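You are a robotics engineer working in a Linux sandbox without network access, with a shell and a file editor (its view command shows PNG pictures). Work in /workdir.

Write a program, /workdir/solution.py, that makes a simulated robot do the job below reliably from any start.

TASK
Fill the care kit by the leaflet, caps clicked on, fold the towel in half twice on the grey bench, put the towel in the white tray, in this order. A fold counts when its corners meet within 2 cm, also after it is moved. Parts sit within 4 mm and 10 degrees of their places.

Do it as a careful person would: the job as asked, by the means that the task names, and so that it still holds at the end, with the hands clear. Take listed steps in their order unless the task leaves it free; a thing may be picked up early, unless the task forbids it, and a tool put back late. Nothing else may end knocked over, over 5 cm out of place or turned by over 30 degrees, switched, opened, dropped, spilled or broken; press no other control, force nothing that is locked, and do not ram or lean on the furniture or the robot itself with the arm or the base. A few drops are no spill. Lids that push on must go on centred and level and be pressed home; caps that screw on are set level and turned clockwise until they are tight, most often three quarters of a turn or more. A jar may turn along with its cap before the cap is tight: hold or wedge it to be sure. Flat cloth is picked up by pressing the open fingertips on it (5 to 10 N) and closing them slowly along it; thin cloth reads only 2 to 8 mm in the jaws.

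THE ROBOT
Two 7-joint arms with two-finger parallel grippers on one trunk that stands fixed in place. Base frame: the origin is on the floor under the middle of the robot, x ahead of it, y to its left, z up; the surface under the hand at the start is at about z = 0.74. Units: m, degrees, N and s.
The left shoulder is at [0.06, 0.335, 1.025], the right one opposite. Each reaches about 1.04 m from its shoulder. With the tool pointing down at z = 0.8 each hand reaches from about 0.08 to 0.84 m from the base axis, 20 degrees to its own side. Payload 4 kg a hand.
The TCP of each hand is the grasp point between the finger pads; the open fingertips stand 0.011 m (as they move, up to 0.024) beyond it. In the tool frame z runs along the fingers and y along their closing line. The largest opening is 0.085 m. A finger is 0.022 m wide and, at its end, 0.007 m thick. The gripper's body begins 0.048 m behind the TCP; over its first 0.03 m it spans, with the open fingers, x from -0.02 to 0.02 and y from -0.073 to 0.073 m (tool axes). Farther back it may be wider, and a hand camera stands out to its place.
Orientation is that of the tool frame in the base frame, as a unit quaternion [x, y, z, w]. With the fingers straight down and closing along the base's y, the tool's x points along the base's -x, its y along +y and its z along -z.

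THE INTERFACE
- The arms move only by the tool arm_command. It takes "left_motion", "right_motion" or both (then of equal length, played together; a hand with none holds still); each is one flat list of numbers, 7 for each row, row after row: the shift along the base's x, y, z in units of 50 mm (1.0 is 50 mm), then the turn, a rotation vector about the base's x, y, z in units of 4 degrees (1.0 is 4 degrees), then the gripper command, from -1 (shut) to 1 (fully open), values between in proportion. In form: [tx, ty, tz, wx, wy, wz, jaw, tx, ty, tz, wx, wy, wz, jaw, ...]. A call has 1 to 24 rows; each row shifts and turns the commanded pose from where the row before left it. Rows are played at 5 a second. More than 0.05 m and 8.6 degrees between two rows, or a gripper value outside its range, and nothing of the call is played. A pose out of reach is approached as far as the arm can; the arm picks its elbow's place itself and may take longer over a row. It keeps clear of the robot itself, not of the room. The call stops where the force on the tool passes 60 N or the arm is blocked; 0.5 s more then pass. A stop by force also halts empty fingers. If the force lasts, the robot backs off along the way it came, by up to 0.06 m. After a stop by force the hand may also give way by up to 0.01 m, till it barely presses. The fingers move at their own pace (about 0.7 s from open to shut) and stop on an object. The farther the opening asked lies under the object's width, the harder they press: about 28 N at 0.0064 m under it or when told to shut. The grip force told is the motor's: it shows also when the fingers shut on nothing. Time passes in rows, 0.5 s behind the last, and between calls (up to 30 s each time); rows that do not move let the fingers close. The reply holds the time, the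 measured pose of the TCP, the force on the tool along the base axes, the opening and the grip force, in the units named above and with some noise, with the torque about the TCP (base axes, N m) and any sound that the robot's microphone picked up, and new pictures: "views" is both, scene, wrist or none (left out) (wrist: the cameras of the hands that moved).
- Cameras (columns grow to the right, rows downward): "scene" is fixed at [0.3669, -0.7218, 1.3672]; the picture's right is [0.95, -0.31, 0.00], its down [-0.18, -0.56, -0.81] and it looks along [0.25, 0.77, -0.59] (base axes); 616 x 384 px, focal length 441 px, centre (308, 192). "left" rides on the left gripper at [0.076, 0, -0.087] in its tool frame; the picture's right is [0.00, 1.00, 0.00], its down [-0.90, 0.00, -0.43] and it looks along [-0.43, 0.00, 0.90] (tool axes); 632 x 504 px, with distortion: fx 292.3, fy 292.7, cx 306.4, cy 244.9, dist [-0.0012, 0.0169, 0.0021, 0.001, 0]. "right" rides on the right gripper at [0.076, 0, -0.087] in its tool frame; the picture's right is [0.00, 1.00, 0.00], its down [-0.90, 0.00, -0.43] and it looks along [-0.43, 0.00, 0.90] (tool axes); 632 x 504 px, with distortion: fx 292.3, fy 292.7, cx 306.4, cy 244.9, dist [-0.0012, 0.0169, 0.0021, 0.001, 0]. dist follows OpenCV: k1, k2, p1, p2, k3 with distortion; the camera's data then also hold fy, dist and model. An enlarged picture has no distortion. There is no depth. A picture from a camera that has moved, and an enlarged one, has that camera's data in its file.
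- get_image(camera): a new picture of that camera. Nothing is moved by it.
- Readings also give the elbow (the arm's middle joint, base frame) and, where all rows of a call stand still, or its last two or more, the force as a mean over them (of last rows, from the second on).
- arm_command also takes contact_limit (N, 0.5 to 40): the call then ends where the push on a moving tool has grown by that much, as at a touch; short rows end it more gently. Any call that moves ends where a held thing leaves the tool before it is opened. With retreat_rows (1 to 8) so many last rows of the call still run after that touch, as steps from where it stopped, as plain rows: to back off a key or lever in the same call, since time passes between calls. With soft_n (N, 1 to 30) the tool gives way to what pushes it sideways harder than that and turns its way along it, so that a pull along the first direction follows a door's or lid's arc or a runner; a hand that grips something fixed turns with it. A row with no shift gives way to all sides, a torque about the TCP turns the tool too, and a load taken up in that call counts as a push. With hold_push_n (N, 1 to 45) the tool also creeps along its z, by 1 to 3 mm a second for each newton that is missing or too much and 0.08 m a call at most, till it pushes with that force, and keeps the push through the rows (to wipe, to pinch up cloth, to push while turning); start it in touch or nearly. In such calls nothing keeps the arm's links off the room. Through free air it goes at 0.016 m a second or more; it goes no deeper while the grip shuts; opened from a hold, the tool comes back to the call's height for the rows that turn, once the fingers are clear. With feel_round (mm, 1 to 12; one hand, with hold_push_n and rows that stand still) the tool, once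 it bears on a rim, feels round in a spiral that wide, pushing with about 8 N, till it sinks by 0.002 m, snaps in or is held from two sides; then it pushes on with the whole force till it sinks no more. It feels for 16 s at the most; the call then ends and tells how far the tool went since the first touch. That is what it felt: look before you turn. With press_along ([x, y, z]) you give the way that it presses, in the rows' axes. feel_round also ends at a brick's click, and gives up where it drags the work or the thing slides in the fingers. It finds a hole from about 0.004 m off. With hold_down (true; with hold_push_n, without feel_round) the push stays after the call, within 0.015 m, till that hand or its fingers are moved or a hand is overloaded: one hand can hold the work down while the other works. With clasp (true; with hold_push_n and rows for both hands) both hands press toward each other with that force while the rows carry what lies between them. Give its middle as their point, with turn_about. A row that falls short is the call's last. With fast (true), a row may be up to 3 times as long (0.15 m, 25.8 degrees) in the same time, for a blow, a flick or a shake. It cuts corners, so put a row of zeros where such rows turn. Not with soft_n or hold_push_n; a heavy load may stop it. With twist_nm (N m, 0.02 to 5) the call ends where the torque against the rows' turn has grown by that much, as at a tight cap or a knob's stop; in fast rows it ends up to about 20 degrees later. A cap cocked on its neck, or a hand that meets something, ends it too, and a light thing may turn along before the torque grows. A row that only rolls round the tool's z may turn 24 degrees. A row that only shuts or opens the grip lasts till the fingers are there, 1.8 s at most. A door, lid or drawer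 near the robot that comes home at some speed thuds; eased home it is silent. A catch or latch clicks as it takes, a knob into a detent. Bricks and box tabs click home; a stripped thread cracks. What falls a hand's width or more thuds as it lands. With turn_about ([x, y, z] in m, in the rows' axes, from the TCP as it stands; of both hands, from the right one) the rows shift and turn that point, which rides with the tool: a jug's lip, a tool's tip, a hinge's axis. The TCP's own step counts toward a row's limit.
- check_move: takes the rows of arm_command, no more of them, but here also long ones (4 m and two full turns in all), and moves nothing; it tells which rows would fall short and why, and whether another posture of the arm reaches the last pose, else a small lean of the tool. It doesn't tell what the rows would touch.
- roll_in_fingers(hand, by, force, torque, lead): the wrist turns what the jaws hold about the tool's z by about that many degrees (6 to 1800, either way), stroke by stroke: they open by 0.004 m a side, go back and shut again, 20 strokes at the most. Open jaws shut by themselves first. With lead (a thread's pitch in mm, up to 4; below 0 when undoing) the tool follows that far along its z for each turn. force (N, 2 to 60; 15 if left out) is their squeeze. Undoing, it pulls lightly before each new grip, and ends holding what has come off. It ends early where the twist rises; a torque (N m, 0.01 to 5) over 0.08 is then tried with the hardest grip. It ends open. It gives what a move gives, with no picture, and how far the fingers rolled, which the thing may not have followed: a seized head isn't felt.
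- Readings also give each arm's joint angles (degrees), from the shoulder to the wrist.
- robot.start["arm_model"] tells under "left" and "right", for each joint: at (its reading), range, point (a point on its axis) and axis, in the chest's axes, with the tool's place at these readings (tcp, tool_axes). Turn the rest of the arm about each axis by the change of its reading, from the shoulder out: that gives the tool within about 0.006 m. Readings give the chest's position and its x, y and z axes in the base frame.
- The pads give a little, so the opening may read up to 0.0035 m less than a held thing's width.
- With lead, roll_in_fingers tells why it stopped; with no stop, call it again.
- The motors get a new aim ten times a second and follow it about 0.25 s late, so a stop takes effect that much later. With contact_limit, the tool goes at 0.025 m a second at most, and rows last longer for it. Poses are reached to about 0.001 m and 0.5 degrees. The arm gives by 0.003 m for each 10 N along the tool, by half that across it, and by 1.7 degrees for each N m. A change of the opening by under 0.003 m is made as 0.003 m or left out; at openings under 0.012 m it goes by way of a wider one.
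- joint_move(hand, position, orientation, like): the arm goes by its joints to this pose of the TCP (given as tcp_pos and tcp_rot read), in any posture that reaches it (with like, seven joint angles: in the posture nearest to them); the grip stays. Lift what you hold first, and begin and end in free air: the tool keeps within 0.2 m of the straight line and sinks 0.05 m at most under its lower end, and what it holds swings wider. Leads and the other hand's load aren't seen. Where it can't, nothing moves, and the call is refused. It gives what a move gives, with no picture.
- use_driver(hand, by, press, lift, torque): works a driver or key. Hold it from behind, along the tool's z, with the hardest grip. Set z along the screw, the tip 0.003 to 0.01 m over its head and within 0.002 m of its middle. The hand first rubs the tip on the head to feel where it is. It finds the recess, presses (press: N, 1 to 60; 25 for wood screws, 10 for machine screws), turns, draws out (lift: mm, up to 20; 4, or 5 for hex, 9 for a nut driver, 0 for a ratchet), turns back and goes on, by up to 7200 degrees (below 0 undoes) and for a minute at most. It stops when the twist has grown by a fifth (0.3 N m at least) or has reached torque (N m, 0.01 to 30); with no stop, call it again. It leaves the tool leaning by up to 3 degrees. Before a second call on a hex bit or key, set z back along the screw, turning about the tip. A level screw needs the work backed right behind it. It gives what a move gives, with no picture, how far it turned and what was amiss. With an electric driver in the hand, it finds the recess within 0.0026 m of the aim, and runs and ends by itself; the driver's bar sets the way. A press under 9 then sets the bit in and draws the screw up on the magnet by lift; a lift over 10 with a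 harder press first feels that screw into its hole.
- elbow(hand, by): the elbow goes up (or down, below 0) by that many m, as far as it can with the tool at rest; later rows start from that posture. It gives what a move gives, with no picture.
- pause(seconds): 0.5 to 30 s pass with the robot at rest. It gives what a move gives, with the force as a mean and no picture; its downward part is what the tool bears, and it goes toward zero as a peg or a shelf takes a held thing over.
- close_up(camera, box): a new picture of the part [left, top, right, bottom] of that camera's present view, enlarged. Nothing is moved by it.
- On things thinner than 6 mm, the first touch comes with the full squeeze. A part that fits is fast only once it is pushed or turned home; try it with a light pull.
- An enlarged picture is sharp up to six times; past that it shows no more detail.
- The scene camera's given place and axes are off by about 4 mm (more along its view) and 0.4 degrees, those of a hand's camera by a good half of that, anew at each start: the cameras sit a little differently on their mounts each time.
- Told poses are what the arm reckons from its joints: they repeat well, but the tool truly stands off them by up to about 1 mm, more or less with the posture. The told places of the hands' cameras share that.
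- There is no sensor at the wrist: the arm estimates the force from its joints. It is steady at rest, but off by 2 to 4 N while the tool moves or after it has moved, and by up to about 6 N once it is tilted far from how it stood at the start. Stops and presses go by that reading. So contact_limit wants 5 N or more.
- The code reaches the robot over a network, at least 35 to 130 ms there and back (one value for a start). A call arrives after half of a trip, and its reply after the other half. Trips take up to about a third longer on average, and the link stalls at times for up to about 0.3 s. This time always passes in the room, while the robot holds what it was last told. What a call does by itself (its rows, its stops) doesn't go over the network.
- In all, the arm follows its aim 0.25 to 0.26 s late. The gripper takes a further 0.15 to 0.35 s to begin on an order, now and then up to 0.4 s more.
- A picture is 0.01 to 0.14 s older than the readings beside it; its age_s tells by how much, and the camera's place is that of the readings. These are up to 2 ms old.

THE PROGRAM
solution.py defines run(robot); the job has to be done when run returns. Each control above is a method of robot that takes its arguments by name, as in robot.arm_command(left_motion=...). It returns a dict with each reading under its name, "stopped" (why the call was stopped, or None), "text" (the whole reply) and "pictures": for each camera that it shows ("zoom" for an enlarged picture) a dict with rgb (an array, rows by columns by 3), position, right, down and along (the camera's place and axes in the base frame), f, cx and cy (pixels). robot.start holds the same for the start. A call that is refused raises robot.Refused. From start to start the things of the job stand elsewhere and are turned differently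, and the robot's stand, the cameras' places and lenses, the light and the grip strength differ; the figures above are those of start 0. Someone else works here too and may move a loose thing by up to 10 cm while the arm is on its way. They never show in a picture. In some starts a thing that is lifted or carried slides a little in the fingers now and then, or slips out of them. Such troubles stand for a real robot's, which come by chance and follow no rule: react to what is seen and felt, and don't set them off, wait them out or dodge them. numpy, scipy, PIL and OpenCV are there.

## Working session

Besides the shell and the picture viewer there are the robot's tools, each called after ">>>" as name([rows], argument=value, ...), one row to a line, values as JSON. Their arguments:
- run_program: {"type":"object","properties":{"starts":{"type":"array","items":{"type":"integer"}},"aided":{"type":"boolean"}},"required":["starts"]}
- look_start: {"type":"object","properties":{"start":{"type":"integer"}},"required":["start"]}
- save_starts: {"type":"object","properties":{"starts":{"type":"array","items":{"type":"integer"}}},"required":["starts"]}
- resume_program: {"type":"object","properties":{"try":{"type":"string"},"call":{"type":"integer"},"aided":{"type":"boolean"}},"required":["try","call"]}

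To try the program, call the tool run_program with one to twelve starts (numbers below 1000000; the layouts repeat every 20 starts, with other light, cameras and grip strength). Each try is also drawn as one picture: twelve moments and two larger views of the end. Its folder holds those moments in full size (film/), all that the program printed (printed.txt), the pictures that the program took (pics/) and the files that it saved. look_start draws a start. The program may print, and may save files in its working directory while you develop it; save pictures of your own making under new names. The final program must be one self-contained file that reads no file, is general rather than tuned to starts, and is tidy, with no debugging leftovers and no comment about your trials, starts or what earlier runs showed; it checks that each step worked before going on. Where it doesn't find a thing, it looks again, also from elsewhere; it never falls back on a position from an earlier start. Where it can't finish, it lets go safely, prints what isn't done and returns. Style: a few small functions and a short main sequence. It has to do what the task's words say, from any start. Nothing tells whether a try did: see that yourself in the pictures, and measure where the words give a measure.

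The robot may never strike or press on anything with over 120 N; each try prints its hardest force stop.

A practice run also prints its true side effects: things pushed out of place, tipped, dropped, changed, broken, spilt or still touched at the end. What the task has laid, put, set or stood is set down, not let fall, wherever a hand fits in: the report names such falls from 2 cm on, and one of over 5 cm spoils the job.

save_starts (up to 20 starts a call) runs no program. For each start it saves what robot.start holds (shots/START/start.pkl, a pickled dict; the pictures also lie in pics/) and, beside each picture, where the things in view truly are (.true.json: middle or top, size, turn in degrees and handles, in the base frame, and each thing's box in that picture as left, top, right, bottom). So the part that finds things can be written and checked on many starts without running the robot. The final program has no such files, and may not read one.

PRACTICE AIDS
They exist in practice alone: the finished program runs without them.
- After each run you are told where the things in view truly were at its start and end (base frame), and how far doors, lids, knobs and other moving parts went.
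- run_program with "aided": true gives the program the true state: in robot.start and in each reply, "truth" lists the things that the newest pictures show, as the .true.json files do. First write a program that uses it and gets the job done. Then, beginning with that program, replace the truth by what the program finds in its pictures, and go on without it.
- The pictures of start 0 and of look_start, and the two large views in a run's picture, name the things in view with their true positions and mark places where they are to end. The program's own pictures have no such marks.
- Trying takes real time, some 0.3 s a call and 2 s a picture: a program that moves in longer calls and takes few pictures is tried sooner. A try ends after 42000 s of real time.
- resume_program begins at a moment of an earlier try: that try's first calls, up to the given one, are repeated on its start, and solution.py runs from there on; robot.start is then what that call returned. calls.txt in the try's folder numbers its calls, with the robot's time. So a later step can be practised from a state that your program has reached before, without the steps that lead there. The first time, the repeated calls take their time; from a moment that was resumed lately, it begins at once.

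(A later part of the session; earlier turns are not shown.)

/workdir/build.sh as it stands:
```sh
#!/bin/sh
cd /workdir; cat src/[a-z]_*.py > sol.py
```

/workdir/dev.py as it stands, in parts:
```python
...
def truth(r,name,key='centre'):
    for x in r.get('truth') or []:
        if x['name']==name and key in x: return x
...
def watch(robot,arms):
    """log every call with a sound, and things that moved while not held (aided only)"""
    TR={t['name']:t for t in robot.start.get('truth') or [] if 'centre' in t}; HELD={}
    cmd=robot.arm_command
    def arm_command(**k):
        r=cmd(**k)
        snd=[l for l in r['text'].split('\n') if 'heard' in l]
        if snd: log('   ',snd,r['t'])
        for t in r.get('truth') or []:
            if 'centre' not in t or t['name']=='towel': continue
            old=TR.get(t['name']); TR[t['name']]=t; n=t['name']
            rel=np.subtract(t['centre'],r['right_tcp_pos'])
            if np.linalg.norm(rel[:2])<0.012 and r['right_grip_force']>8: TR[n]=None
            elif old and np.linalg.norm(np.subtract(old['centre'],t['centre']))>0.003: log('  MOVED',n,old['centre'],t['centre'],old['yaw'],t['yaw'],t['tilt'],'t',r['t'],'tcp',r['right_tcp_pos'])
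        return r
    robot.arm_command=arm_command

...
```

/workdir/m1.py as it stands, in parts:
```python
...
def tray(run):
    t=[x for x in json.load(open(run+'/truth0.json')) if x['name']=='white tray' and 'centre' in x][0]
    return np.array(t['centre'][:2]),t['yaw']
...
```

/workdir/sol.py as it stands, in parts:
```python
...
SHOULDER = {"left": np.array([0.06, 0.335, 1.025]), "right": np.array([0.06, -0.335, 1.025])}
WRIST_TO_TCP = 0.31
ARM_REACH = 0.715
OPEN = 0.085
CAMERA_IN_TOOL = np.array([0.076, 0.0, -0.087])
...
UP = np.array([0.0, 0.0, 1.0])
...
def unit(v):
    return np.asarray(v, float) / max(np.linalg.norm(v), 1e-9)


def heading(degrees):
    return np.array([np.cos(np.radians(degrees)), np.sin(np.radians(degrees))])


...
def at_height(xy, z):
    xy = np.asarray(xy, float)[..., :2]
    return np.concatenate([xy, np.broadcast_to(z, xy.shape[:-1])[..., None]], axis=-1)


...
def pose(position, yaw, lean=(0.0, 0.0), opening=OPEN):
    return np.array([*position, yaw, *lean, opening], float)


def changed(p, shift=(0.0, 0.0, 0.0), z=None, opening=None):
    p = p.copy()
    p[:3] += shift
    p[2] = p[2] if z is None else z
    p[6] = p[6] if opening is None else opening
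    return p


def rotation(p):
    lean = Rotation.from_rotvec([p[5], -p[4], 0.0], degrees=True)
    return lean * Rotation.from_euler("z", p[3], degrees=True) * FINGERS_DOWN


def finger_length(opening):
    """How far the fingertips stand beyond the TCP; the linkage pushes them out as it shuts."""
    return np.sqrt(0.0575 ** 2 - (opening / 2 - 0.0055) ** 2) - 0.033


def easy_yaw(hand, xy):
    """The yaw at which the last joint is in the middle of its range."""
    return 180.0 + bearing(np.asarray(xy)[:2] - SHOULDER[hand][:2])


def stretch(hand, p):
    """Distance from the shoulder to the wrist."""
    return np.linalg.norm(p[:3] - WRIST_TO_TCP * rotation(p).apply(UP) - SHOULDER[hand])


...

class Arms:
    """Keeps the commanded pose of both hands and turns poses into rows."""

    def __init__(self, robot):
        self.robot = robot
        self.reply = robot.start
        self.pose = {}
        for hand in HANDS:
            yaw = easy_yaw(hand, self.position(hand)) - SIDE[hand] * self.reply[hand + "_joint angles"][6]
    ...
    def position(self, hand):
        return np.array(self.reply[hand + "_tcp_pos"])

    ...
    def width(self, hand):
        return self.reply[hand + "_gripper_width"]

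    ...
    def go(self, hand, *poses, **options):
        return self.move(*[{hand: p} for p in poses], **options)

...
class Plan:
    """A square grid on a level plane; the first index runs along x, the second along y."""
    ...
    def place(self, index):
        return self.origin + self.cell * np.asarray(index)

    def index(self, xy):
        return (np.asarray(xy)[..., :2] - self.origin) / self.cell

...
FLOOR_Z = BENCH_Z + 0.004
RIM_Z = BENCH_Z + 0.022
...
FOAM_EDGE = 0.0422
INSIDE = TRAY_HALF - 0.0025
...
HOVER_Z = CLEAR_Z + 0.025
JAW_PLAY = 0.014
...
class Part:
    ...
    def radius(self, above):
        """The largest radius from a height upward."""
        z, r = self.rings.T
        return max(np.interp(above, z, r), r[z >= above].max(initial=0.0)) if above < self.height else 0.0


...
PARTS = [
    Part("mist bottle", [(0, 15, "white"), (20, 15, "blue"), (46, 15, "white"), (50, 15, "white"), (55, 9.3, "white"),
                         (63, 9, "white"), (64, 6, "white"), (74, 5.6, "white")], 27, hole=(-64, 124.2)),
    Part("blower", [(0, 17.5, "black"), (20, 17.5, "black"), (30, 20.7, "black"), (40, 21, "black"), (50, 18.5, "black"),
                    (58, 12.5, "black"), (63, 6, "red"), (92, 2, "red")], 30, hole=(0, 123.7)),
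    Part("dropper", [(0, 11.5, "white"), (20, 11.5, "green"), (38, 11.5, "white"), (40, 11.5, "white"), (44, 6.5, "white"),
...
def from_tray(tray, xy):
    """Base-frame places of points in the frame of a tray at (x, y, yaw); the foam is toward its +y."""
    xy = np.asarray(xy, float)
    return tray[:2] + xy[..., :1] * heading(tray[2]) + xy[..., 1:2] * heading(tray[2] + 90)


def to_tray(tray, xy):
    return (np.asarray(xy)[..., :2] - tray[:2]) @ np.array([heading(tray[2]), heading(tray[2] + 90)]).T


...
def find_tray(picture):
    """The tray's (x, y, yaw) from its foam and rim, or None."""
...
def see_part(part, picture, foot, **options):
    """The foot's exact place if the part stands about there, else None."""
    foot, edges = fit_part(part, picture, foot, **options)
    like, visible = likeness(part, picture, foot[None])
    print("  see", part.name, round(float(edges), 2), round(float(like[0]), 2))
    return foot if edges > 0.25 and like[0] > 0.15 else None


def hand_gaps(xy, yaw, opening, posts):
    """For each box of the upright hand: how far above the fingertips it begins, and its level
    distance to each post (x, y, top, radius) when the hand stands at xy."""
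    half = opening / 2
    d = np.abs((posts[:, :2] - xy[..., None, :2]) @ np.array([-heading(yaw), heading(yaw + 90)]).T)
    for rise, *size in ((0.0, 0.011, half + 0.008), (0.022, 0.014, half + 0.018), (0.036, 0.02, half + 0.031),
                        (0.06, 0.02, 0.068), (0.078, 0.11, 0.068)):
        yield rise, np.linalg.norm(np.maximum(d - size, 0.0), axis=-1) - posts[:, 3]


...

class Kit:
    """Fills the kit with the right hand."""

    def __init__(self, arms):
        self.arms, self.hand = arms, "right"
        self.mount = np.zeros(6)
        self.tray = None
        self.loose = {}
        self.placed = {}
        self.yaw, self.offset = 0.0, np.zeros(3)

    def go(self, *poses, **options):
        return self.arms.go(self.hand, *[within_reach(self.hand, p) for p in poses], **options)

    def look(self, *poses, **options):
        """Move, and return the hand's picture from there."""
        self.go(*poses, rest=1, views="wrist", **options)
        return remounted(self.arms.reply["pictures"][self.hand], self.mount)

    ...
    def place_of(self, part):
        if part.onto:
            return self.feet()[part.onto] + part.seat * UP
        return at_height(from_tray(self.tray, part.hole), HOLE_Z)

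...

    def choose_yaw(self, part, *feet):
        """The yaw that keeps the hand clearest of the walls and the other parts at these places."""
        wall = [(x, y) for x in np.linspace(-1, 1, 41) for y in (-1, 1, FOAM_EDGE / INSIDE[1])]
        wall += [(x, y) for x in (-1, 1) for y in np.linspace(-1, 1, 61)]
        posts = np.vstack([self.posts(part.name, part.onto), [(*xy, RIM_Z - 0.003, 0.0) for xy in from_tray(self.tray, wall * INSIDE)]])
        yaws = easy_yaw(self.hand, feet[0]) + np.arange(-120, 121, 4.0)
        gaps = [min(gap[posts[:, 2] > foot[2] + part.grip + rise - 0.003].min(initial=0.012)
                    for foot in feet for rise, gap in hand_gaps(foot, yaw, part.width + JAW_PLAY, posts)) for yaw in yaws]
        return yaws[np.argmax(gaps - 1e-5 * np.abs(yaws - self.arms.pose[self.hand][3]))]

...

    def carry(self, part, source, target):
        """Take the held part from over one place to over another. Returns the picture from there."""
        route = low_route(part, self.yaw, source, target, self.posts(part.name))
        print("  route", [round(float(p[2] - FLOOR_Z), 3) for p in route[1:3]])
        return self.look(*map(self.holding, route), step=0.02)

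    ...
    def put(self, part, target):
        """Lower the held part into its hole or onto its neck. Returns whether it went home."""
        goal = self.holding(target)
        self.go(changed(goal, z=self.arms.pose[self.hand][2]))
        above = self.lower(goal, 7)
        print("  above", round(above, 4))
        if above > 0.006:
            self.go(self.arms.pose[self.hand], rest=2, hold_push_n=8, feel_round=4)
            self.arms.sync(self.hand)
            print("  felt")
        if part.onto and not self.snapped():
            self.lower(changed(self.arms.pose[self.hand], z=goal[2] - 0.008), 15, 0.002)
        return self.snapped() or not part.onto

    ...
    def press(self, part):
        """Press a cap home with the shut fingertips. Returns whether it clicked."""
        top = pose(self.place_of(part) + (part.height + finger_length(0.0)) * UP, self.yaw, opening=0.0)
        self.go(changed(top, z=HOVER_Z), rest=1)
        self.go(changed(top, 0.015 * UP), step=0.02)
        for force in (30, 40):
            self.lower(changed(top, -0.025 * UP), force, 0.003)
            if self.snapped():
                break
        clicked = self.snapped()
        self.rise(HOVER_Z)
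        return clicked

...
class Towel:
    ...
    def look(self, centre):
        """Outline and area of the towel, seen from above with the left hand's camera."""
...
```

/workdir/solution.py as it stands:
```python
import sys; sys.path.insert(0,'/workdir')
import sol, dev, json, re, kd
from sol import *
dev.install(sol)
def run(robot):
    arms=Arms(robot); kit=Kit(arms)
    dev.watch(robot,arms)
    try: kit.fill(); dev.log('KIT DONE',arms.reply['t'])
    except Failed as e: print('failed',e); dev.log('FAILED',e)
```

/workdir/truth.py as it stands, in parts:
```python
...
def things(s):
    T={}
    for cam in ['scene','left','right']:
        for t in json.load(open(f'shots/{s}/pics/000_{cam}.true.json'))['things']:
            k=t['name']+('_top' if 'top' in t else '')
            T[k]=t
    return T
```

```bash
cd /workdir && cat kin.py; ls runs/015_start28/pics | tail -60 | head -30 | tr '\n' ' '; sed -n 98,110p runs/015_start28/calls.txt; cat runs/015_start28/printed.txt | head
```

```text
import numpy as np, pickle
from scipy.spatial.transform import Rotation as Rot
class Arm:
    def __init__(s,start,h):
        m=start['arm_model'][h]; C=np.array(start['chest axes']).T; c=np.array(start['chest position'])
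        s.at=np.radians(m['at']); s.lim=np.radians(m['range'])
        s.pt=np.array(m['point'])@C.T+c; s.ax=np.array(m['axis'])@C.T; s.ax/=np.linalg.norm(s.ax,axis=1)[:,None]
        s.tcp=C@np.array(m['tcp'])+c; s.R=Rot.from_matrix(C@np.array(m['tool_axes']).T).as_matrix()
    def fk(s,q):
        R=np.eye(3); t=np.zeros(3); P=[];A=[]
        Rs=Rot.from_rotvec(s.ax*(q-s.at)[:,None]).as_matrix()
        for i in range(7):
            P.append(R@s.pt[i]+t); A.append(R@s.ax[i])
            t=t+R@(s.pt[i]-Rs[i]@s.pt[i]); R=R@Rs[i]
        return R@s.tcp+t,R@s.R,np.array(P),np.array(A)
    def ik(s,p,rot,q0,it=60):
        q=np.array(q0,float)
        for _ in range(it):
            x,R,P,A=s.fk(q)
            e=np.r_[p-x,0.3*Rot.from_matrix(rot.as_matrix()@R.T).as_rotvec()]
            if np.linalg.norm(e)<1e-4: break
            J=np.r_[np.cross(A,x-P).T,0.3*A.T]
            dq=J.T@np.linalg.solve(J@J.T+1e-3*np.eye(6),e)
            q=np.clip(q+dq*min(1,0.3/np.abs(dq).max()),s.lim[:,0],s.lim[:,1])
        return q,np.linalg.norm(e)
119_right.json 119_right.png 125_right.json 125_right.png 126_right.json 126_right.png 128_right.json 128_right.png 130_right.json 130_right.png 136_right.json 136_right.png 138_right.json 138_right.png 140_right.json 140_right.png 141_right.json 141_right.png 142_right.json 142_right.png 143_right.json 143_right.png 144_right.json 144_right.png 147_right.json 147_right.png 148_right.json 148_right.png 149_right.json 149_right.png 98 197.7 s arm_command
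99 199.1 s arm_command
100 201.3 s arm_command
101 202.5 s arm_command
102 205.3 s arm_command
103 206.6 s arm_command
104 213.6 s arm_command
105 215.4 s arm_command
106 217.4 s arm_command
107 218.7 s arm_command
108 219.9 s arm_command
109 221.3 s arm_command
110 223.2 s arm_command
failed the blue cap is not in its place
```

View /workdir/runs/015_start28/film.png

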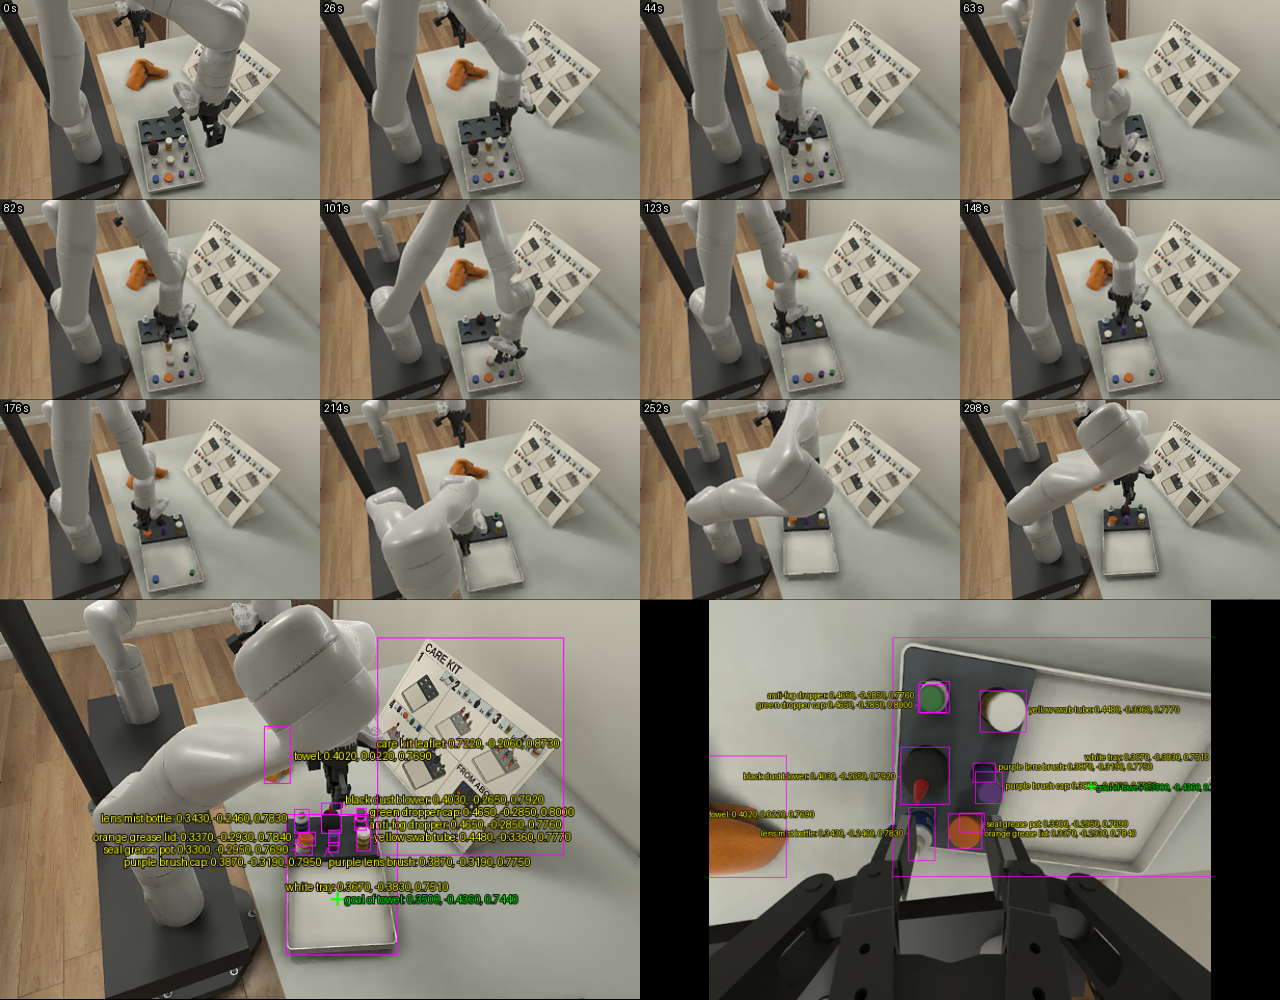

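```bash
cd /workdir && python3 - <<'E'
import re
s=open('dev.py').read()
s=s.replace("""        r=cmd(**k)
        snd=""","""        r=cmd(**k)
        JL.write(json.dumps({'t':r['t'],'stop':r['stopped'],'opt':{a:b for a,b in k.items() if 'motion' not in a},'rows':max(len(v) for a,v in k.items() if 'motion' in a)//7,**{h:{'p':r[h+'_tcp_pos'],'q':r[h+'_tcp_rot'],'j':r[h+'_joint angles'],'e':r[h+'_elbow'],'f':r[h+'_force'],'w':r[h+'_gripper_width']} for h in('left','right') if h+'_motion' in k},'text':r['text'].split('\\n')[:2]})+'\\n'); JL.flush()
        snd=""")
s=s.replace("    cmd=robot.arm_command\n","    cmd=robot.arm_command; JL=open('joints.jsonl','a')\n")
open('dev.py','w').write(s)
E
cat > jl.py <<'E'
import json,sys,numpy as np
f=sys.argv[1]; a,b=float(sys.argv[2]),float(sys.argv[3]); hs=sys.argv[4:] or ['left','right']
last=0
for l in open(f+'/joints.jsonl'):
    d=json.loads(l)
    if a<=d['t']<=b:
        print(f"{d['t']:.1f} dt{d['t']-last:.1f} n{d['rows']}",*[f"{h[0]} {np.round(d[h]['p'],3).tolist()} j{np.round(d[h]['j']).astype(int).tolist()} F{np.round(d[h]['f']).astype(int).tolist()} w{d[h]['w']*1000:.1f}" for h in hs if h in d],str(d['stop'] or '')[:60])
    last=d['t']
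E
python3 fake.py 3 | tail -1
```

```text
calls 58 t 110.99999999999997
```

>>> run_program(starts=[28,30], aided=true)

```text
start 28: the program ran to its end; ended at 348 s after 166 calls; force stops 0; side effects: none; picture: runs/016_start28/film.png
truly, at the start (base frame, m): white tray middle [0.346, -0.428, 0.751], turned -10.0 degrees; lens mist bottle middle [0.406, -0.434, 0.781], turned -10.0 degrees; black dust blower middle [0.293, -0.417, 0.79], turned -10.0 degrees; anti-fog dropper middle [0.277, -0.475, 0.774], turned -10.0 degrees; seal grease pot middle [0.336, -0.485, 0.761], turned -10.0 degrees; purple lens brush middle [0.395, -0.495, 0.773], turned -10.0 degrees; yellow swab tube middle [0.353, -0.425, 0.775], turned -10.0 degrees; blue mist cap middle [0.261, -0.529, 0.756], turned -10.0 degrees; green dropper cap middle [0.393, -0.552, 0.754], turned -10.0 degrees; orange grease lid middle [0.308, -0.537, 0.749], turned -10.0 degrees; purple brush cap middle [0.354, -0.545, 0.757], turned -10.0 degrees; towel middle [0.402, 0.022, 0.769], its own corners [[0.505, -0.005, 0.744], [0.477, 0.084, 0.741], [0.321, 0.021, 0.742], [0.375, -0.054, 0.741]], 29% lying open; grey bench top [0.598, -0.336, 0.74], turned 90.0 degrees; white tray top [0.336, -0.482, 0.744], turned -10.0 degrees; care kit leaflet middle [0.722, -0.206, 0.873], turned -85.0 degrees
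truly, at the end (base frame, m): white tray middle [0.366, -0.396, 0.751], turned -16.0 degrees; lens mist bottle middle [0.337, -0.26, 0.783], turned -16.0 degrees; black dust blower middle [0.399, -0.277, 0.792], turned -15.0 degrees; anti-fog dropper middle [0.46, -0.295, 0.776], turned -15.0 degrees; seal grease pot middle [0.324, -0.312, 0.763], turned -85.0 degrees; purple lens brush middle [0.384, -0.331, 0.775], turned -16.0 degrees; yellow swab tube middle [0.445, -0.347, 0.777], turned -16.0 degrees; blue mist cap middle [0.301, -0.294, 0.774], turned -10.0 degrees; green dropper cap middle [0.46, -0.295, 0.8], turned -16.0 degrees; orange grease lid middle [0.324, -0.312, 0.78], turned -86.0 degrees; purple brush cap middle [0.384, -0.331, 0.795], turned -17.0 degrees; towel middle [0.402, 0.022, 0.769], its own corners [[0.505, -0.005, 0.744], [0.477, 0.084, 0.741], [0.321, 0.021, 0.742], [0.375, -0.054, 0.741]], 29% lying open; grey bench top [0.598, -0.336, 0.74], turned 90.0 degrees; white tray top [0.351, -0.449, 0.744], turned -16.0 degrees; care kit leaflet middle [0.722, -0.206, 0.873], turned -85.0 degrees
failed the blue cap is not in its place

start 30: the program ran to its end; ended at 351 s after 167 calls; force stops 0; side effects: none; picture: runs/016_start30/film.png
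truly, at the start (base frame, m): white tray middle [0.36, -0.478, 0.751], turned 17.0 degrees; lens mist bottle middle [0.416, -0.457, 0.781], turned 17.0 degrees; black dust blower middle [0.308, -0.492, 0.79], turned 17.0 degrees; anti-fog dropper middle [0.32, -0.551, 0.774], turned 17.0 degrees; seal grease pot middle [0.377, -0.533, 0.761], turned 17.0 degrees; purple lens brush middle [0.434, -0.516, 0.773], turned 17.0 degrees; yellow swab tube middle [0.366, -0.472, 0.775], turned 17.0 degrees; blue mist cap middle [0.33, -0.606, 0.756], turned 17.0 degrees; green dropper cap middle [0.458, -0.567, 0.754], turned 17.0 degrees; orange grease lid middle [0.375, -0.593, 0.749], turned 17.0 degrees; purple brush cap middle [0.42, -0.579, 0.757], turned 17.0 degrees; towel middle [0.396, -0.045, 0.769], its own corners [[0.502, -0.066, 0.744], [0.443, 0.029, 0.741], [0.315, -0.055, 0.741], [0.375, -0.122, 0.741]], 28% lying open; grey bench top [0.598, -0.386, 0.74], turned 90.0 degrees; white tray top [0.376, -0.531, 0.744], turned 17.0 degrees; care kit leaflet middle [0.721, -0.254, 0.873], turned -98.0 degrees; teal t-shirt middle [0.607, -0.906, 0.772], its own corners (two of the hem, then the upper outer ends) [[0.593, -0.821, 0.742], [0.611, -0.898, 0.741], [0.509, -0.954, 0.741], [0.681, -0.849, 0.741]], the middle of its top edge [0.579, -0.996, 0.742], 21% lying open
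truly, at the end (base frame, m): white tray middle [0.359, -0.47, 0.751], turned 15.0 degrees; lens mist bottle middle [0.266, -0.366, 0.783], turned 11.0 degrees; black dust blower middle [0.327, -0.35, 0.792], turned 18.0 degrees; anti-fog dropper middle [0.388, -0.334, 0.776], turned 15.0 degrees; seal grease pot middle [0.28, -0.418, 0.763], turned 5.0 degrees; purple lens brush middle [0.342, -0.404, 0.775], turned 15.0 degrees; yellow swab tube middle [0.403, -0.387, 0.777], turned 15.0 degrees; blue mist cap middle [0.256, -0.397, 0.774], turned 32.0 degrees; green dropper cap middle [0.388, -0.334, 0.8], turned 14.0 degrees; orange grease lid middle [0.28, -0.418, 0.78], turned 2.0 degrees; purple brush cap middle [0.342, -0.404, 0.795], turned 15.0 degrees; towel middle [0.396, -0.045, 0.769], its own corners [[0.502, -0.066, 0.744], [0.443, 0.029, 0.741], [0.315, -0.055, 0.741], [0.375, -0.122, 0.741]], 28% lying open; grey bench top [0.598, -0.386, 0.74], turned 90.0 degrees; white tray top [0.373, -0.523, 0.744], turned 15.0 degrees; care kit leaflet middle [0.721, -0.254, 0.873], turned -98.0 degrees
failed the blue cap is not in its place
```

```bash
cd /workdir && python3 jl.py runs/016_start28 0 24;  echo ...; python3 jl.py runs/016_start28 165 222; echo == 30;  python3 jl.py runs/016_start30 18 48; echo ...; python3 jl.py runs/016_start30 200 222
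```

```text
3.1 dt3.1 n11 r [0.34, -0.446, 0.991] j[-18, 4, 16, 115, -12, 64, -73] F[1, -2, 0] w85.3 
6.5 dt3.4 n14 r [0.332, -0.468, 0.991] j[-19, 6, 9, 111, 0, 67, 9] F[0, 0, 1] w85.3 
9.8 dt3.3 n14 r [0.35, -0.415, 0.99] j[-11, 4, -4, 114, 11, 63, 78] F[0, -1, 0] w85.3 
11.6 dt1.8 n5 r [0.328, -0.53, 0.897] j[-33, 16, 5, 120, -2, 45, 116] F[1, -1, 0] w85.3 
13.2 dt1.6 n5 r [0.364, -0.332, 0.897] j[-4, 12, -5, 124, 2, 43, 75] F[-1, 0, 0] w85.3 
16.3 dt3.1 n13 r [0.364, -0.332, 0.897] j[9, 12, 12, 125, -3, 43, -14] F[0, -1, 0] w85.3 
...
165.8 dt1.5 n5 r [0.292, -0.345, 0.801] j[8, 22, 16, 144, -25, 16, -24] F[0, -1, 2] w32.7 stopped in row 5 (right hand): the force on the tool changed
167.3 dt1.5 n8 r [0.293, -0.345, 0.8] j[8, 22, 16, 144, -25, 16, -24] F[1, -2, 3] w32.7 stopped in row 4 (right hand): the force on the tool changed
168.4 dt1.1 n1 r [0.292, -0.345, 0.8] j[9, 22, 16, 145, -25, 15, -24] F[1, -2, 0] w47.5 
170.0 dt1.6 n5 r [0.292, -0.345, 0.877] j[23, 7, 30, 139, -6, 36, -43] F[0, 0, 0] w47.5 
171.7 dt1.7 n2 r [0.291, -0.346, 0.877] j[23, 7, 30, 138, -6, 36, -44] F[0, -1, -1] w0.0 
172.8 dt1.1 n3 r [0.291, -0.346, 0.824] j[15, 18, 24, 143, -18, 22, -30] F[0, -1, 0] w0.0 
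175.4 dt2.6 n16 r [0.292, -0.346, 0.809] j[12, 21, 20, 144, -22, 18, -27] F[0, -1, 5] w0.0 stopped in row 10 (right hand): the force on the tool change
176.6 dt1.2 n3 r [0.292, -0.346, 0.876] j[24, 7, 31, 139, -6, 36, -43] F[-2, -1, 0] w0.0 
178.5 dt1.9 n6 r [0.392, -0.551, 0.876] j[-29, 25, 6, 110, -4, 45, 12] F[1, -3, 1] w31.6 
179.6 dt1.1 n2 r [0.392, -0.551, 0.822] j[-30, 31, 5, 114, -5, 36, 13] F[0, -1, 0] w31.6 
182.4 dt2.8 n6 r [0.391, -0.55, 0.773] j[-31, 37, 4, 116, -6, 28, 14] F[0, -1, 1] w31.6 
184.2 dt1.8 n1 r [0.391, -0.55, 0.773] j[-31, 37, 4, 116, -6, 28, 14] F[0, 0, 0] w18.1 
189.0 dt4.8 n21 r [0.428, -0.316, 0.839] j[8, 26, 8, 118, -6, 36, -21] F[1, -2, 0] w18.1 
190.0 dt1.0 n1 r [0.428, -0.317, 0.84] j[8, 26, 8, 118, -6, 36, -21] F[0, -3, 0] w18.1 
192.1 dt2.1 n7 r [0.429, -0.316, 0.82] j[8, 28, 8, 119, -7, 33, -20] F[0, -1, 1] w18.1 stopped in row 7 (right hand): the force on the tool changed
193.7 dt1.6 n8 r [0.429, -0.316, 0.819] j[8, 28, 8, 120, -7, 32, -20] F[0, -1, -1] w18.1 stopped in row 5 (right hand): the force on the tool changed
194.8 dt1.1 n1 r [0.429, -0.316, 0.819] j[8, 28, 8, 120, -7, 32, -20] F[0, -2, 0] w32.1 
196.2 dt1.4 n4 r [0.429, -0.316, 0.877] j[9, 21, 9, 116, -5, 43, -22] F[1, -1, -1] w32.1 
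198.4 dt2.2 n7 r [0.259, -0.528, 0.878] j[-32, 12, 14, 131, -4, 38, 42] F[0, -1, -1] w38.1 
199.6 dt1.2 n2 r [0.26, -0.528, 0.825] j[-35, 20, 12, 135, -9, 25, 46] F[1, -1, 1] w38.1 
202.4 dt2.8 n6 r [0.26, -0.528, 0.776] j[-40, 29, 6, 137, -13, 14, 50] F[1, -1, 0] w38.1 
203.7 dt1.3 n1 r [0.26, -0.528, 0.776] j[-40, 29, 6, 137, -13, 14, 50] F[1, -1, 0] w23.5 
210.6 dt6.9 n20 r [0.257, -0.424, 0.801] j[-76, 58, -86, 145, 73, 62, -72] F[0, 0, 0] w23.5 
212.4 dt1.8 n4 r [0.301, -0.294, 0.801] j[-42, 56, -82, 141, 73, 60, -100] F[0, -2, 0] w23.5 
214.4 dt2.0 n7 r [0.301, -0.294, 0.826] j[-44, 53, -87, 139, 66, 61, -95] F[0, -1, 0] w23.5 
215.8 dt1.4 n4 r [0.301, -0.294, 0.818] j[-44, 54, -85, 140, 68, 60, -97] F[0, -2, 1] w23.5 
216.9 dt1.1 n1 r [0.301, -0.294, 0.818] j[-44, 54, -85, 140, 68, 60, -97] F[0, -2, 1] w38.3 
218.3 dt1.4 n4 r [0.301, -0.295, 0.877] j[-51, 50, -98, 135, 55, 67, -88] F[0, 0, -1] w38.3 
220.2 dt1.9 n4 r [0.301, -0.295, 0.952] j[-58, 46, -110, 126, 44, 78, -79] F[1, -2, 0] w38.3 
== 30
24.4 dt8.2 n4 r [0.417, -0.456, 0.876] j[-17, 22, 4, 114, -2, 44, 7] F[0, 0, -1] w44.4 
25.5 dt1.1 n2 r [0.417, -0.456, 0.844] j[-17, 26, 3, 116, -2, 38, 7] F[1, -1, 0] w44.4 
28.2 dt2.7 n6 r [0.417, -0.456, 0.795] j[-18, 32, 3, 119, -3, 29, 8] F[0, 0, 1] w44.4 
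29.8 dt1.6 n1 r [0.417, -0.456, 0.795] j[-18, 32, 3, 119, -3, 29, 8] F[0, 0, 1] w29.9 
36.5 dt6.7 n14 r [0.264, -0.378, 0.82] j[-67, 51, -86, 145, 67, 57, -85] F[0, 0, -2] w29.9 
37.7 dt1.2 n1 r [0.264, -0.379, 0.82] j[-67, 51, -86, 145, 67, 57, -85] F[1, 1, -1] w29.9 
38.7 dt1.0 n7 r [0.264, -0.379, 0.816] j[-66, 52, -86, 145, 68, 58, -86] F[0, -1, 1] w29.9 
...
200.6 dt2.7 n6 r [0.376, -0.592, 0.769] j[-81, 67, -74, 112, 74, 68, -51] F[1, -1, 1] w46.9 
201.9 dt1.3 n1 r [0.376, -0.592, 0.769] j[-81, 67, -74, 112, 74, 68, -51] F[1, -1, 1] w32.8 
205.3 dt3.4 n14 r [0.28, -0.429, 0.81] j[-75, 54, -82, 140, 70, 59, -84] F[0, -1, -1] w32.8 
206.3 dt1.0 n1 r [0.28, -0.43, 0.81] j[-76, 54, -83, 140, 70, 59, -84] F[0, -1, -1] w32.8 
207.8 dt1.5 n5 r [0.28, -0.431, 0.8] j[-74, 55, -80, 141, 72, 58, -86] F[0, 0, 2] w32.8 stopped in row 5 (right hand): the force on the tool changed
209.8 dt2.0 n8 r [0.28, -0.43, 0.794] j[-74, 55, -79, 141, 74, 57, -87] F[0, 1, 0] w32.3 stopped in row 7 (right hand): the force on the tool changed
211.0 dt1.2 n1 r [0.28, -0.43, 0.794] j[-74, 55, -79, 141, 74, 57, -86] F[0, 1, 0] w47.5 
212.5 dt1.5 n5 r [0.28, -0.43, 0.877] j[-84, 47, -96, 135, 54, 65, -72] F[0, 1, -1] w47.5 
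214.5 dt2.0 n6 r [0.459, -0.567, 0.877] j[-71, 65, -87, 96, 65, 85, -21] F[0, -1, 0] w31.9 
215.7 dt1.2 n2 r [0.459, -0.566, 0.824] j[-71, 69, -83, 99, 70, 80, -23] F[1, -1, 0] w31.9 
218.4 dt2.7 n6 r [0.459, -0.566, 0.774] j[-70, 73, -79, 101, 75, 76, -26] F[-1, 0, 2] w31.9 
220.4 dt2.0 n1 r [0.459, -0.567, 0.774] j[-70, 73, -79, 101, 75, 76, -26] F[-1, 0, 2] w18.0 
```

```bash
cd /workdir
python3 - <<'E'
s=open('src/a_base.py').read()
s=s.replace("ARM_REACH = 0.715\n","ARM_FOLDED, ARM_REACH = 0.262, 0.715\n")
old=s[s.index("def stretch(hand, p):"):s.index("class Arms:")]
new='''def stretch(hand, p, shifts=0.0):
    """Distance from the shoulder to the wrist, also with the pose shifted."""
    return np.linalg.norm(p[:3] + shifts - WRIST_TO_TCP * rotation(p).apply(UP) - SHOULDER[hand], axis=-1)


def within_reach(hand, p, outward=None):
    """The pose, with the fingers leant away from the shoulder or toward it as far as the arm needs."""
    p = p.copy()
    outward = unit(p[:2] - SHOULDER[hand][:2]) if outward is None else outward
    for _ in range(45):
        p[4:6] += outward * (int(stretch(hand, p) > ARM_REACH) - int(stretch(hand, p) < ARM_FOLDED))
    return p


'''
s=s.replace(old,new)
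open('src/a_base.py','w').write(s)

s=open('src/b_kit.py').read()
old=s[s.index("def hand_gaps("):s.index("class Kit:")]
new='''def grip_pose(part, foot, yaw, tilt):
    """The pose that grips a standing part, with the hand tilted toward its camera by tilt degrees."""
    p = pose(foot, yaw, tilt * heading(yaw), part.width + JAW_PLAY)
    low_corner = 0.011 * abs(np.sin(np.radians(tilt)))
    return changed(p, (part.grip + low_corner) * UP - finger_length(part.width) * rotation(p).apply(UP))


def hand_gaps(xy, grip, opening, posts):
    """For each box of a hand turned as in grip: how far above the fingertips it begins, and its level
    distance to each post (x, y, top, radius) when the fingertips stand at xy."""
    half, axes = opening / 2, np.array([-heading(grip[3]), heading(grip[3] + 90)])
    slope = np.sin(np.radians(-grip[4:6] @ axes[0]))
    d = (posts[:, :2] - xy[..., None, :2]) @ axes.T
    for rise, out, *size in ((0.0, 0.0, 0.011, half + 0.008), (0.022, 0.0, 0.014, half + 0.018), (0.036, 0.0, 0.02, half + 0.031),
                             (0.06, 0.0, 0.02, 0.068), (0.078, 0.0, 0.05, 0.068), (0.078, 0.06, 0.05, 0.068)):
        beyond = np.abs(d - [out + (rise + 0.01) * slope, 0.0]) - size
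        yield rise - out * slope - (size[0] - 0.011) * abs(slope), np.linalg.norm(np.maximum(beyond, 0.0), axis=-1) - posts[:, 3]


def low_route(part, hand, grip, source, target, posts):
    """Places for a held part's foot that lead from over source, where the hand's pose is grip,
    to over target as low as the posts allow."""
    plan = Plan((source + target) / 2, np.linalg.norm(source - target) / 2 + 0.03, 0.005, source[2])
    reach = np.linalg.norm(plan.points[..., None, :2] - posts[:, :2], axis=-1) - posts[:, 3] - part.radius(0.0)
    needed = np.max([np.where(gap < 0.009, posts[:, 2] - rise - part.grip, RIM_Z).max(axis=-1, initial=RIM_Z)
                     for rise, gap in [(-part.grip, reach), *hand_gaps(plan.points, grip, part.width, posts)]], axis=0) + 0.006
    length = stretch(hand, grip, at_height(plan.points, needed) - source)
    awkward = (length < ARM_FOLDED) | (length > ARM_REACH)
    corners = plan.points[::2, ::2].reshape(-1, 3)[:, :2]
    heights, costs = [], 0.0
    for end in (source, target):
        cells = tuple(np.moveaxis(np.round(plan.index(np.linspace(end[:2], corners, 50))).astype(int), -1, 0))
        heights.append(needed[cells].max(axis=0))
        costs += (np.linalg.norm(corners - end[:2], axis=1) + 0.02) * (heights[-1] - FLOOR_Z) + awkward[cells].sum(axis=0)
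    k = np.argmin(costs)
    return [at_height(xy, z[k]) for xy, z in zip((source, corners[k], corners[k], target), np.repeat(heights, 2, axis=0))]


'''
s=s.replace(old,new)
s=s.replace("self.yaw, self.offset = 0.0, np.zeros(3)","self.grip, self.offset = None, np.zeros(3)")
old=s[s.index("    def choose_yaw("):s.index("    def carry(")]
new='''    def choose_grip(self, part, source, target):
        """The yaw and tilt that reach both places and keep the hand clearest of the walls and the other parts."""
        wall = [(x, y) for x in np.linspace(-1, 1, 41) for y in (-1, 1, FOAM_EDGE / INSIDE[1])]
        wall += [(x, y) for x in (-1, 1) for y in np.linspace(-1, 1, 61)]
        posts = np.vstack([self.posts(part.name, part.onto), [(*xy, RIM_Z - 0.003, 0.0) for xy in from_tray(self.tray, wall * INSIDE)]])
        way = np.linspace(0.0, target - source, 6)
        way = np.vstack([way, way + 0.08 * UP])
        choices = []
        for yaw in easy_yaw(self.hand, source) + np.arange(-120, 121, 4.0):
            for tilt in sorted(range(-21, 22, 3), key=abs):
                grip = grip_pose(part, source, yaw, tilt)
                length = stretch(self.hand, grip, way)
                strain = max(ARM_FOLDED + 0.006 - length.min(), length.max() + 0.004 - ARM_REACH, 0.0)
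                if strain == 0.0:
                    break
            gap = min(gap[posts[:, 2] > foot[2] + part.grip + rise - 0.003].min(initial=0.012)
                      for foot in (source, target) for rise, gap in hand_gaps(foot, grip, grip[6], posts))
            choices.append((gap - 10 * strain - 3e-4 * abs(tilt) - 1e-5 * abs(yaw - self.arms.pose[self.hand][3]), yaw, tilt))
        print("  grip", np.round(max(choices), 4).tolist())
        return max(choices)[1:]

    def holds(self, part):
        return abs(self.arms.width(self.hand) - part.width) < 0.004

    def holding(self, foot):
        """The pose that has the held part's foot at a place."""
        return np.r_[foot - rotation(self.grip).apply(self.offset), self.grip[3:]]

    def pick(self, part):
        """Look at the part from above and again between the fingers, then grip it. Returns its place."""
        foot = self.loose[part.name]
        turn = self.choose_grip(part, foot, self.place_of(part))
        self.rise(HOVER_Z)
        foot = see_part(part, self.look(changed(grip_pose(part, foot, *turn), z=HOVER_Z), step=0.05), foot)
        if foot is None:
            return None
        grip = grip_pose(part, foot, *turn)
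        self.go(changed(grip, 0.05 * UP), step=0.03)
        picture = self.look(grip, step=0.01, contact_limit=10)
        foot = None if self.arms.reply["stopped"] else see_part(part, picture, foot, reach=0.004)
        if foot is None:
            return None
        self.grip = changed(grip, opening=part.width - 0.007)
        self.go(self.grip)
        self.offset = rotation(grip).inv().apply(foot - self.arms.position(self.hand)) * [1, 0, 1]
        return foot if self.holds(part) else None

'''
s=s.replace(old,new)
s=s.replace("route = low_route(part, self.yaw, source, target, self.posts(part.name))","route = low_route(part, self.hand, self.holding(source), source, target, self.posts(part.name))")
s=s.replace("hold_push_n=8, feel_round=4)","hold_push_n=8, feel_round=4, press_along=[0.0, 0.0, -1.0])")
s=s.replace("""        top = pose(self.place_of(part) + (part.height + finger_length(0.0)) * UP, self.yaw, opening=0.0)
""","""        top = within_reach(self.hand, pose(self.place_of(part) + (part.height + finger_length(0.0)) * UP, self.grip[3], opening=0.0))
        top[:2] -= finger_length(0.0) * rotation(top).apply(UP)[:2]
""")
open('src/b_kit.py','w').write(s)
E
grep -n "self.yaw\|toward" src/*.py; ./build.sh; for n in 8 10; do python3 fake.py $n | grep -E "grip|calls|Error" | head -3; done
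cat > t5.py <<'E'
import sol,truth,kd,numpy as np,time
from sol import *
sol.print=lambda *a:None
class A: pose={'right':pose([.5,-.3,.9],180)}
for s in range(20):
    T=truth.things(s); T={t['name']:t for t in T} if isinstance(T,list) else T
    k=Kit(A); tr=[t for t in (T.values()) if t['name']=='white tray' and 'centre' in t]
    k.tray=find_tray(__import__('pickle').load(open(f'shots/{s}/start.pkl','rb'))['pictures']['right'])
    L={'mist bottle':(60,4),'blower':(-54,2),'dropper':(-60,-58),'grease pot':(0,-58),'brush':(60,-58),'swab tube':(7,4),'blue cap':(-66,-114),'green cap':(68,-114),'orange lid':(-19,-114),'purple cap':(28,-114)}
    k.loose={n:at_height(from_tray(k.tray,np.array(v)/1000),FLOOR_Z) for n,v in L.items()}
    out=[];t0=time.time()
    for p in PARTS:
        src=k.loose[p.name]; dst=k.place_of(p)
        yaw,tilt=k.choose_grip(p,src,dst); g=grip_pose(p,src,yaw,tilt)
        r=low_route(p,'right',g,src,dst,k.posts(p.name))
        out.append(f"{tilt}/{(r[1][2]-FLOOR_Z)*1000:.0f},{(r[2][2]-FLOOR_Z)*1000:.0f}")
        del k.loose[p.name]; k.placed[p.name]=np.r_[to_tray(k.tray,dst),dst[2]]
    print(s,k.tray.round(2),*out,round(time.time()-t0,1))
E
python3 t5.py
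```

```text
src/a_base.py:89:    """The pose, with the fingers leant away from the shoulder or toward it as far as the arm needs."""
src/a_base.py:238:    The fingers lean toward the camera's side by lean degrees."""
src/b_kit.py:63:    """Base-frame places of points in the frame of a tray at (x, y, yaw); the foam is toward its +y."""
src/b_kit.py:269:    """The pose that grips a standing part, with the hand tilted toward its camera by tilt degrees."""
calls 34 t 83.79999999999997
  grip [0.0092, 165.261, 9.0]
  grip [0.0092, 165.2621, 9.0]
  grip [0.0092, 165.2631, 9.0]
0 [  0.57  -0.22 165.05] 0/24,24 0/24,24 0/24,46 0/24,24 0/24,24 0/24,24 0/24,66 0/24,42 0/24,68 0/24,82 0.6
1 [ 0.54 -0.37  0.68] 0/24,24 0/24,24 0/24,43 0/24,24 0/24,24 0/24,24 0/24,66 0/28,42 0/24,68 0/24,82 0.6
2 [  0.56  -0.32 172.16] 0/24,24 0/24,24 0/46,24 0/24,24 0/24,24 0/24,24 0/24,66 0/28,42 0/24,68 0/24,82 0.6
3 [  0.53  -0.42 346.34] 0/24,24 0/24,24 0/24,46 0/24,24 0/24,24 0/24,24 0/24,66 0/24,42 0/24,68 0/24,82 0.6
4 [ 4.7000e-01 -3.3000e-01  3.3918e+02] 0/24,24 0/24,24 0/24,46 0/24,24 0/24,24 0/24,24 0/24,66 0/24,42 0/24,68 0/24,82 0.6
5 [ 0.42 -0.4  83.52] 0/24,24 3/24,30 3/24,24 0/24,24 0/24,24 0/24,24 0/26,66 0/28,42 3/24,68 0/24,82 0.6
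6 [ 5.7000e-01 -2.2000e-01  3.4558e+02] 0/24,24 0/24,24 0/24,46 0/24,24 0/24,24 0/24,24 0/24,66 0/24,42 0/24,68 0/24,82 0.6
7 [ 0.63 -0.43 75.29] 0/24,24 0/24,24 0/24,24 0/24,24 0/24,24 0/24,24 -3/24,66 0/28,42 -3/24,68 0/24,82 0.6
8 [ 3.400e-01 -4.300e-01  3.501e+02] 3/24,24 3/24,24 3/24,46 0/24,24 0/24,24 9/24,24 0/24,66 6/28,42 0/24,68 6/24,82 0.6
9 [ 5.3000e-01 -1.8000e-01  1.8373e+02] 0/24,24 0/24,24 0/24,43 0/24,24 0/24,24 0/24,24 0/24,66 0/28,42 0/24,68 0/24,82 0.6
10 [ 0.36 -0.48 16.91] 9/24,24 0/24,24 0/24,43 0/24,24 0/24,24 6/24,24 0/24,66 6/28,42 0/24,68 9/24,82 0.7
11 [  0.42  -0.38 165.14] 0/24,24 0/24,24 0/24,46 0/24,24 0/24,24 0/24,24 0/24,66 0/24,42 0/24,70 0/24,82 0.6
12 [  0.42  -0.35 260.97] 0/24,24 0/24,24 0/24,24 0/24,24 0/24,24 0/24,24 6/24,66 3/28,44 9/24,68 0/24,82 0.6
13 [  0.51  -0.4  269.91] 0/24,24 0/24,24 0/24,24 0/24,24 0/24,24 0/24,24 0/24,66 0/24,42 0/24,68 0/24,82 0.6
14 [  0.51  -0.29 178.6 ] 0/24,24 0/24,24 0/24,46 0/24,24 0/24,24 0/24,24 0/24,66 0/24,42 0/24,68 0/24,82 0.6
15 [  0.51  -0.34 184.75] 0/24,24 0/24,24 0/24,46 0/24,24 0/24,24 0/24,24 0/24,66 0/28,42 0/24,68 0/24,82 0.6
16 [  0.54  -0.29 212.18] 0/24,24 0/24,24 0/24,24 0/24,24 0/24,24 0/24,24 0/26,66 0/28,42 0/24,68 0/24,82 0.6
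17 [ 0.55 -0.32 31.72] 0/24,24 0/24,24 0/24,24 0/24,24 0/24,24 0/24,24 0/26,66 0/28,42 0/24,68 0/24,82 0.6
18 [ 5.3000e-01 -2.5000e-01  3.5136e+02] 0/24,24 0/24,24 0/24,46 0/24,24 0/24,24 0/24,24 0/24,66 0/24,42 0/24,68 0/24,82 0.6
19 [  0.49  -0.37 338.95] 0/24,24 0/24,24 0/24,46 0/24,24 0/24,24 0/24,24 0/24,66 0/24,42 0/24,68 0/24,82 0.6
```

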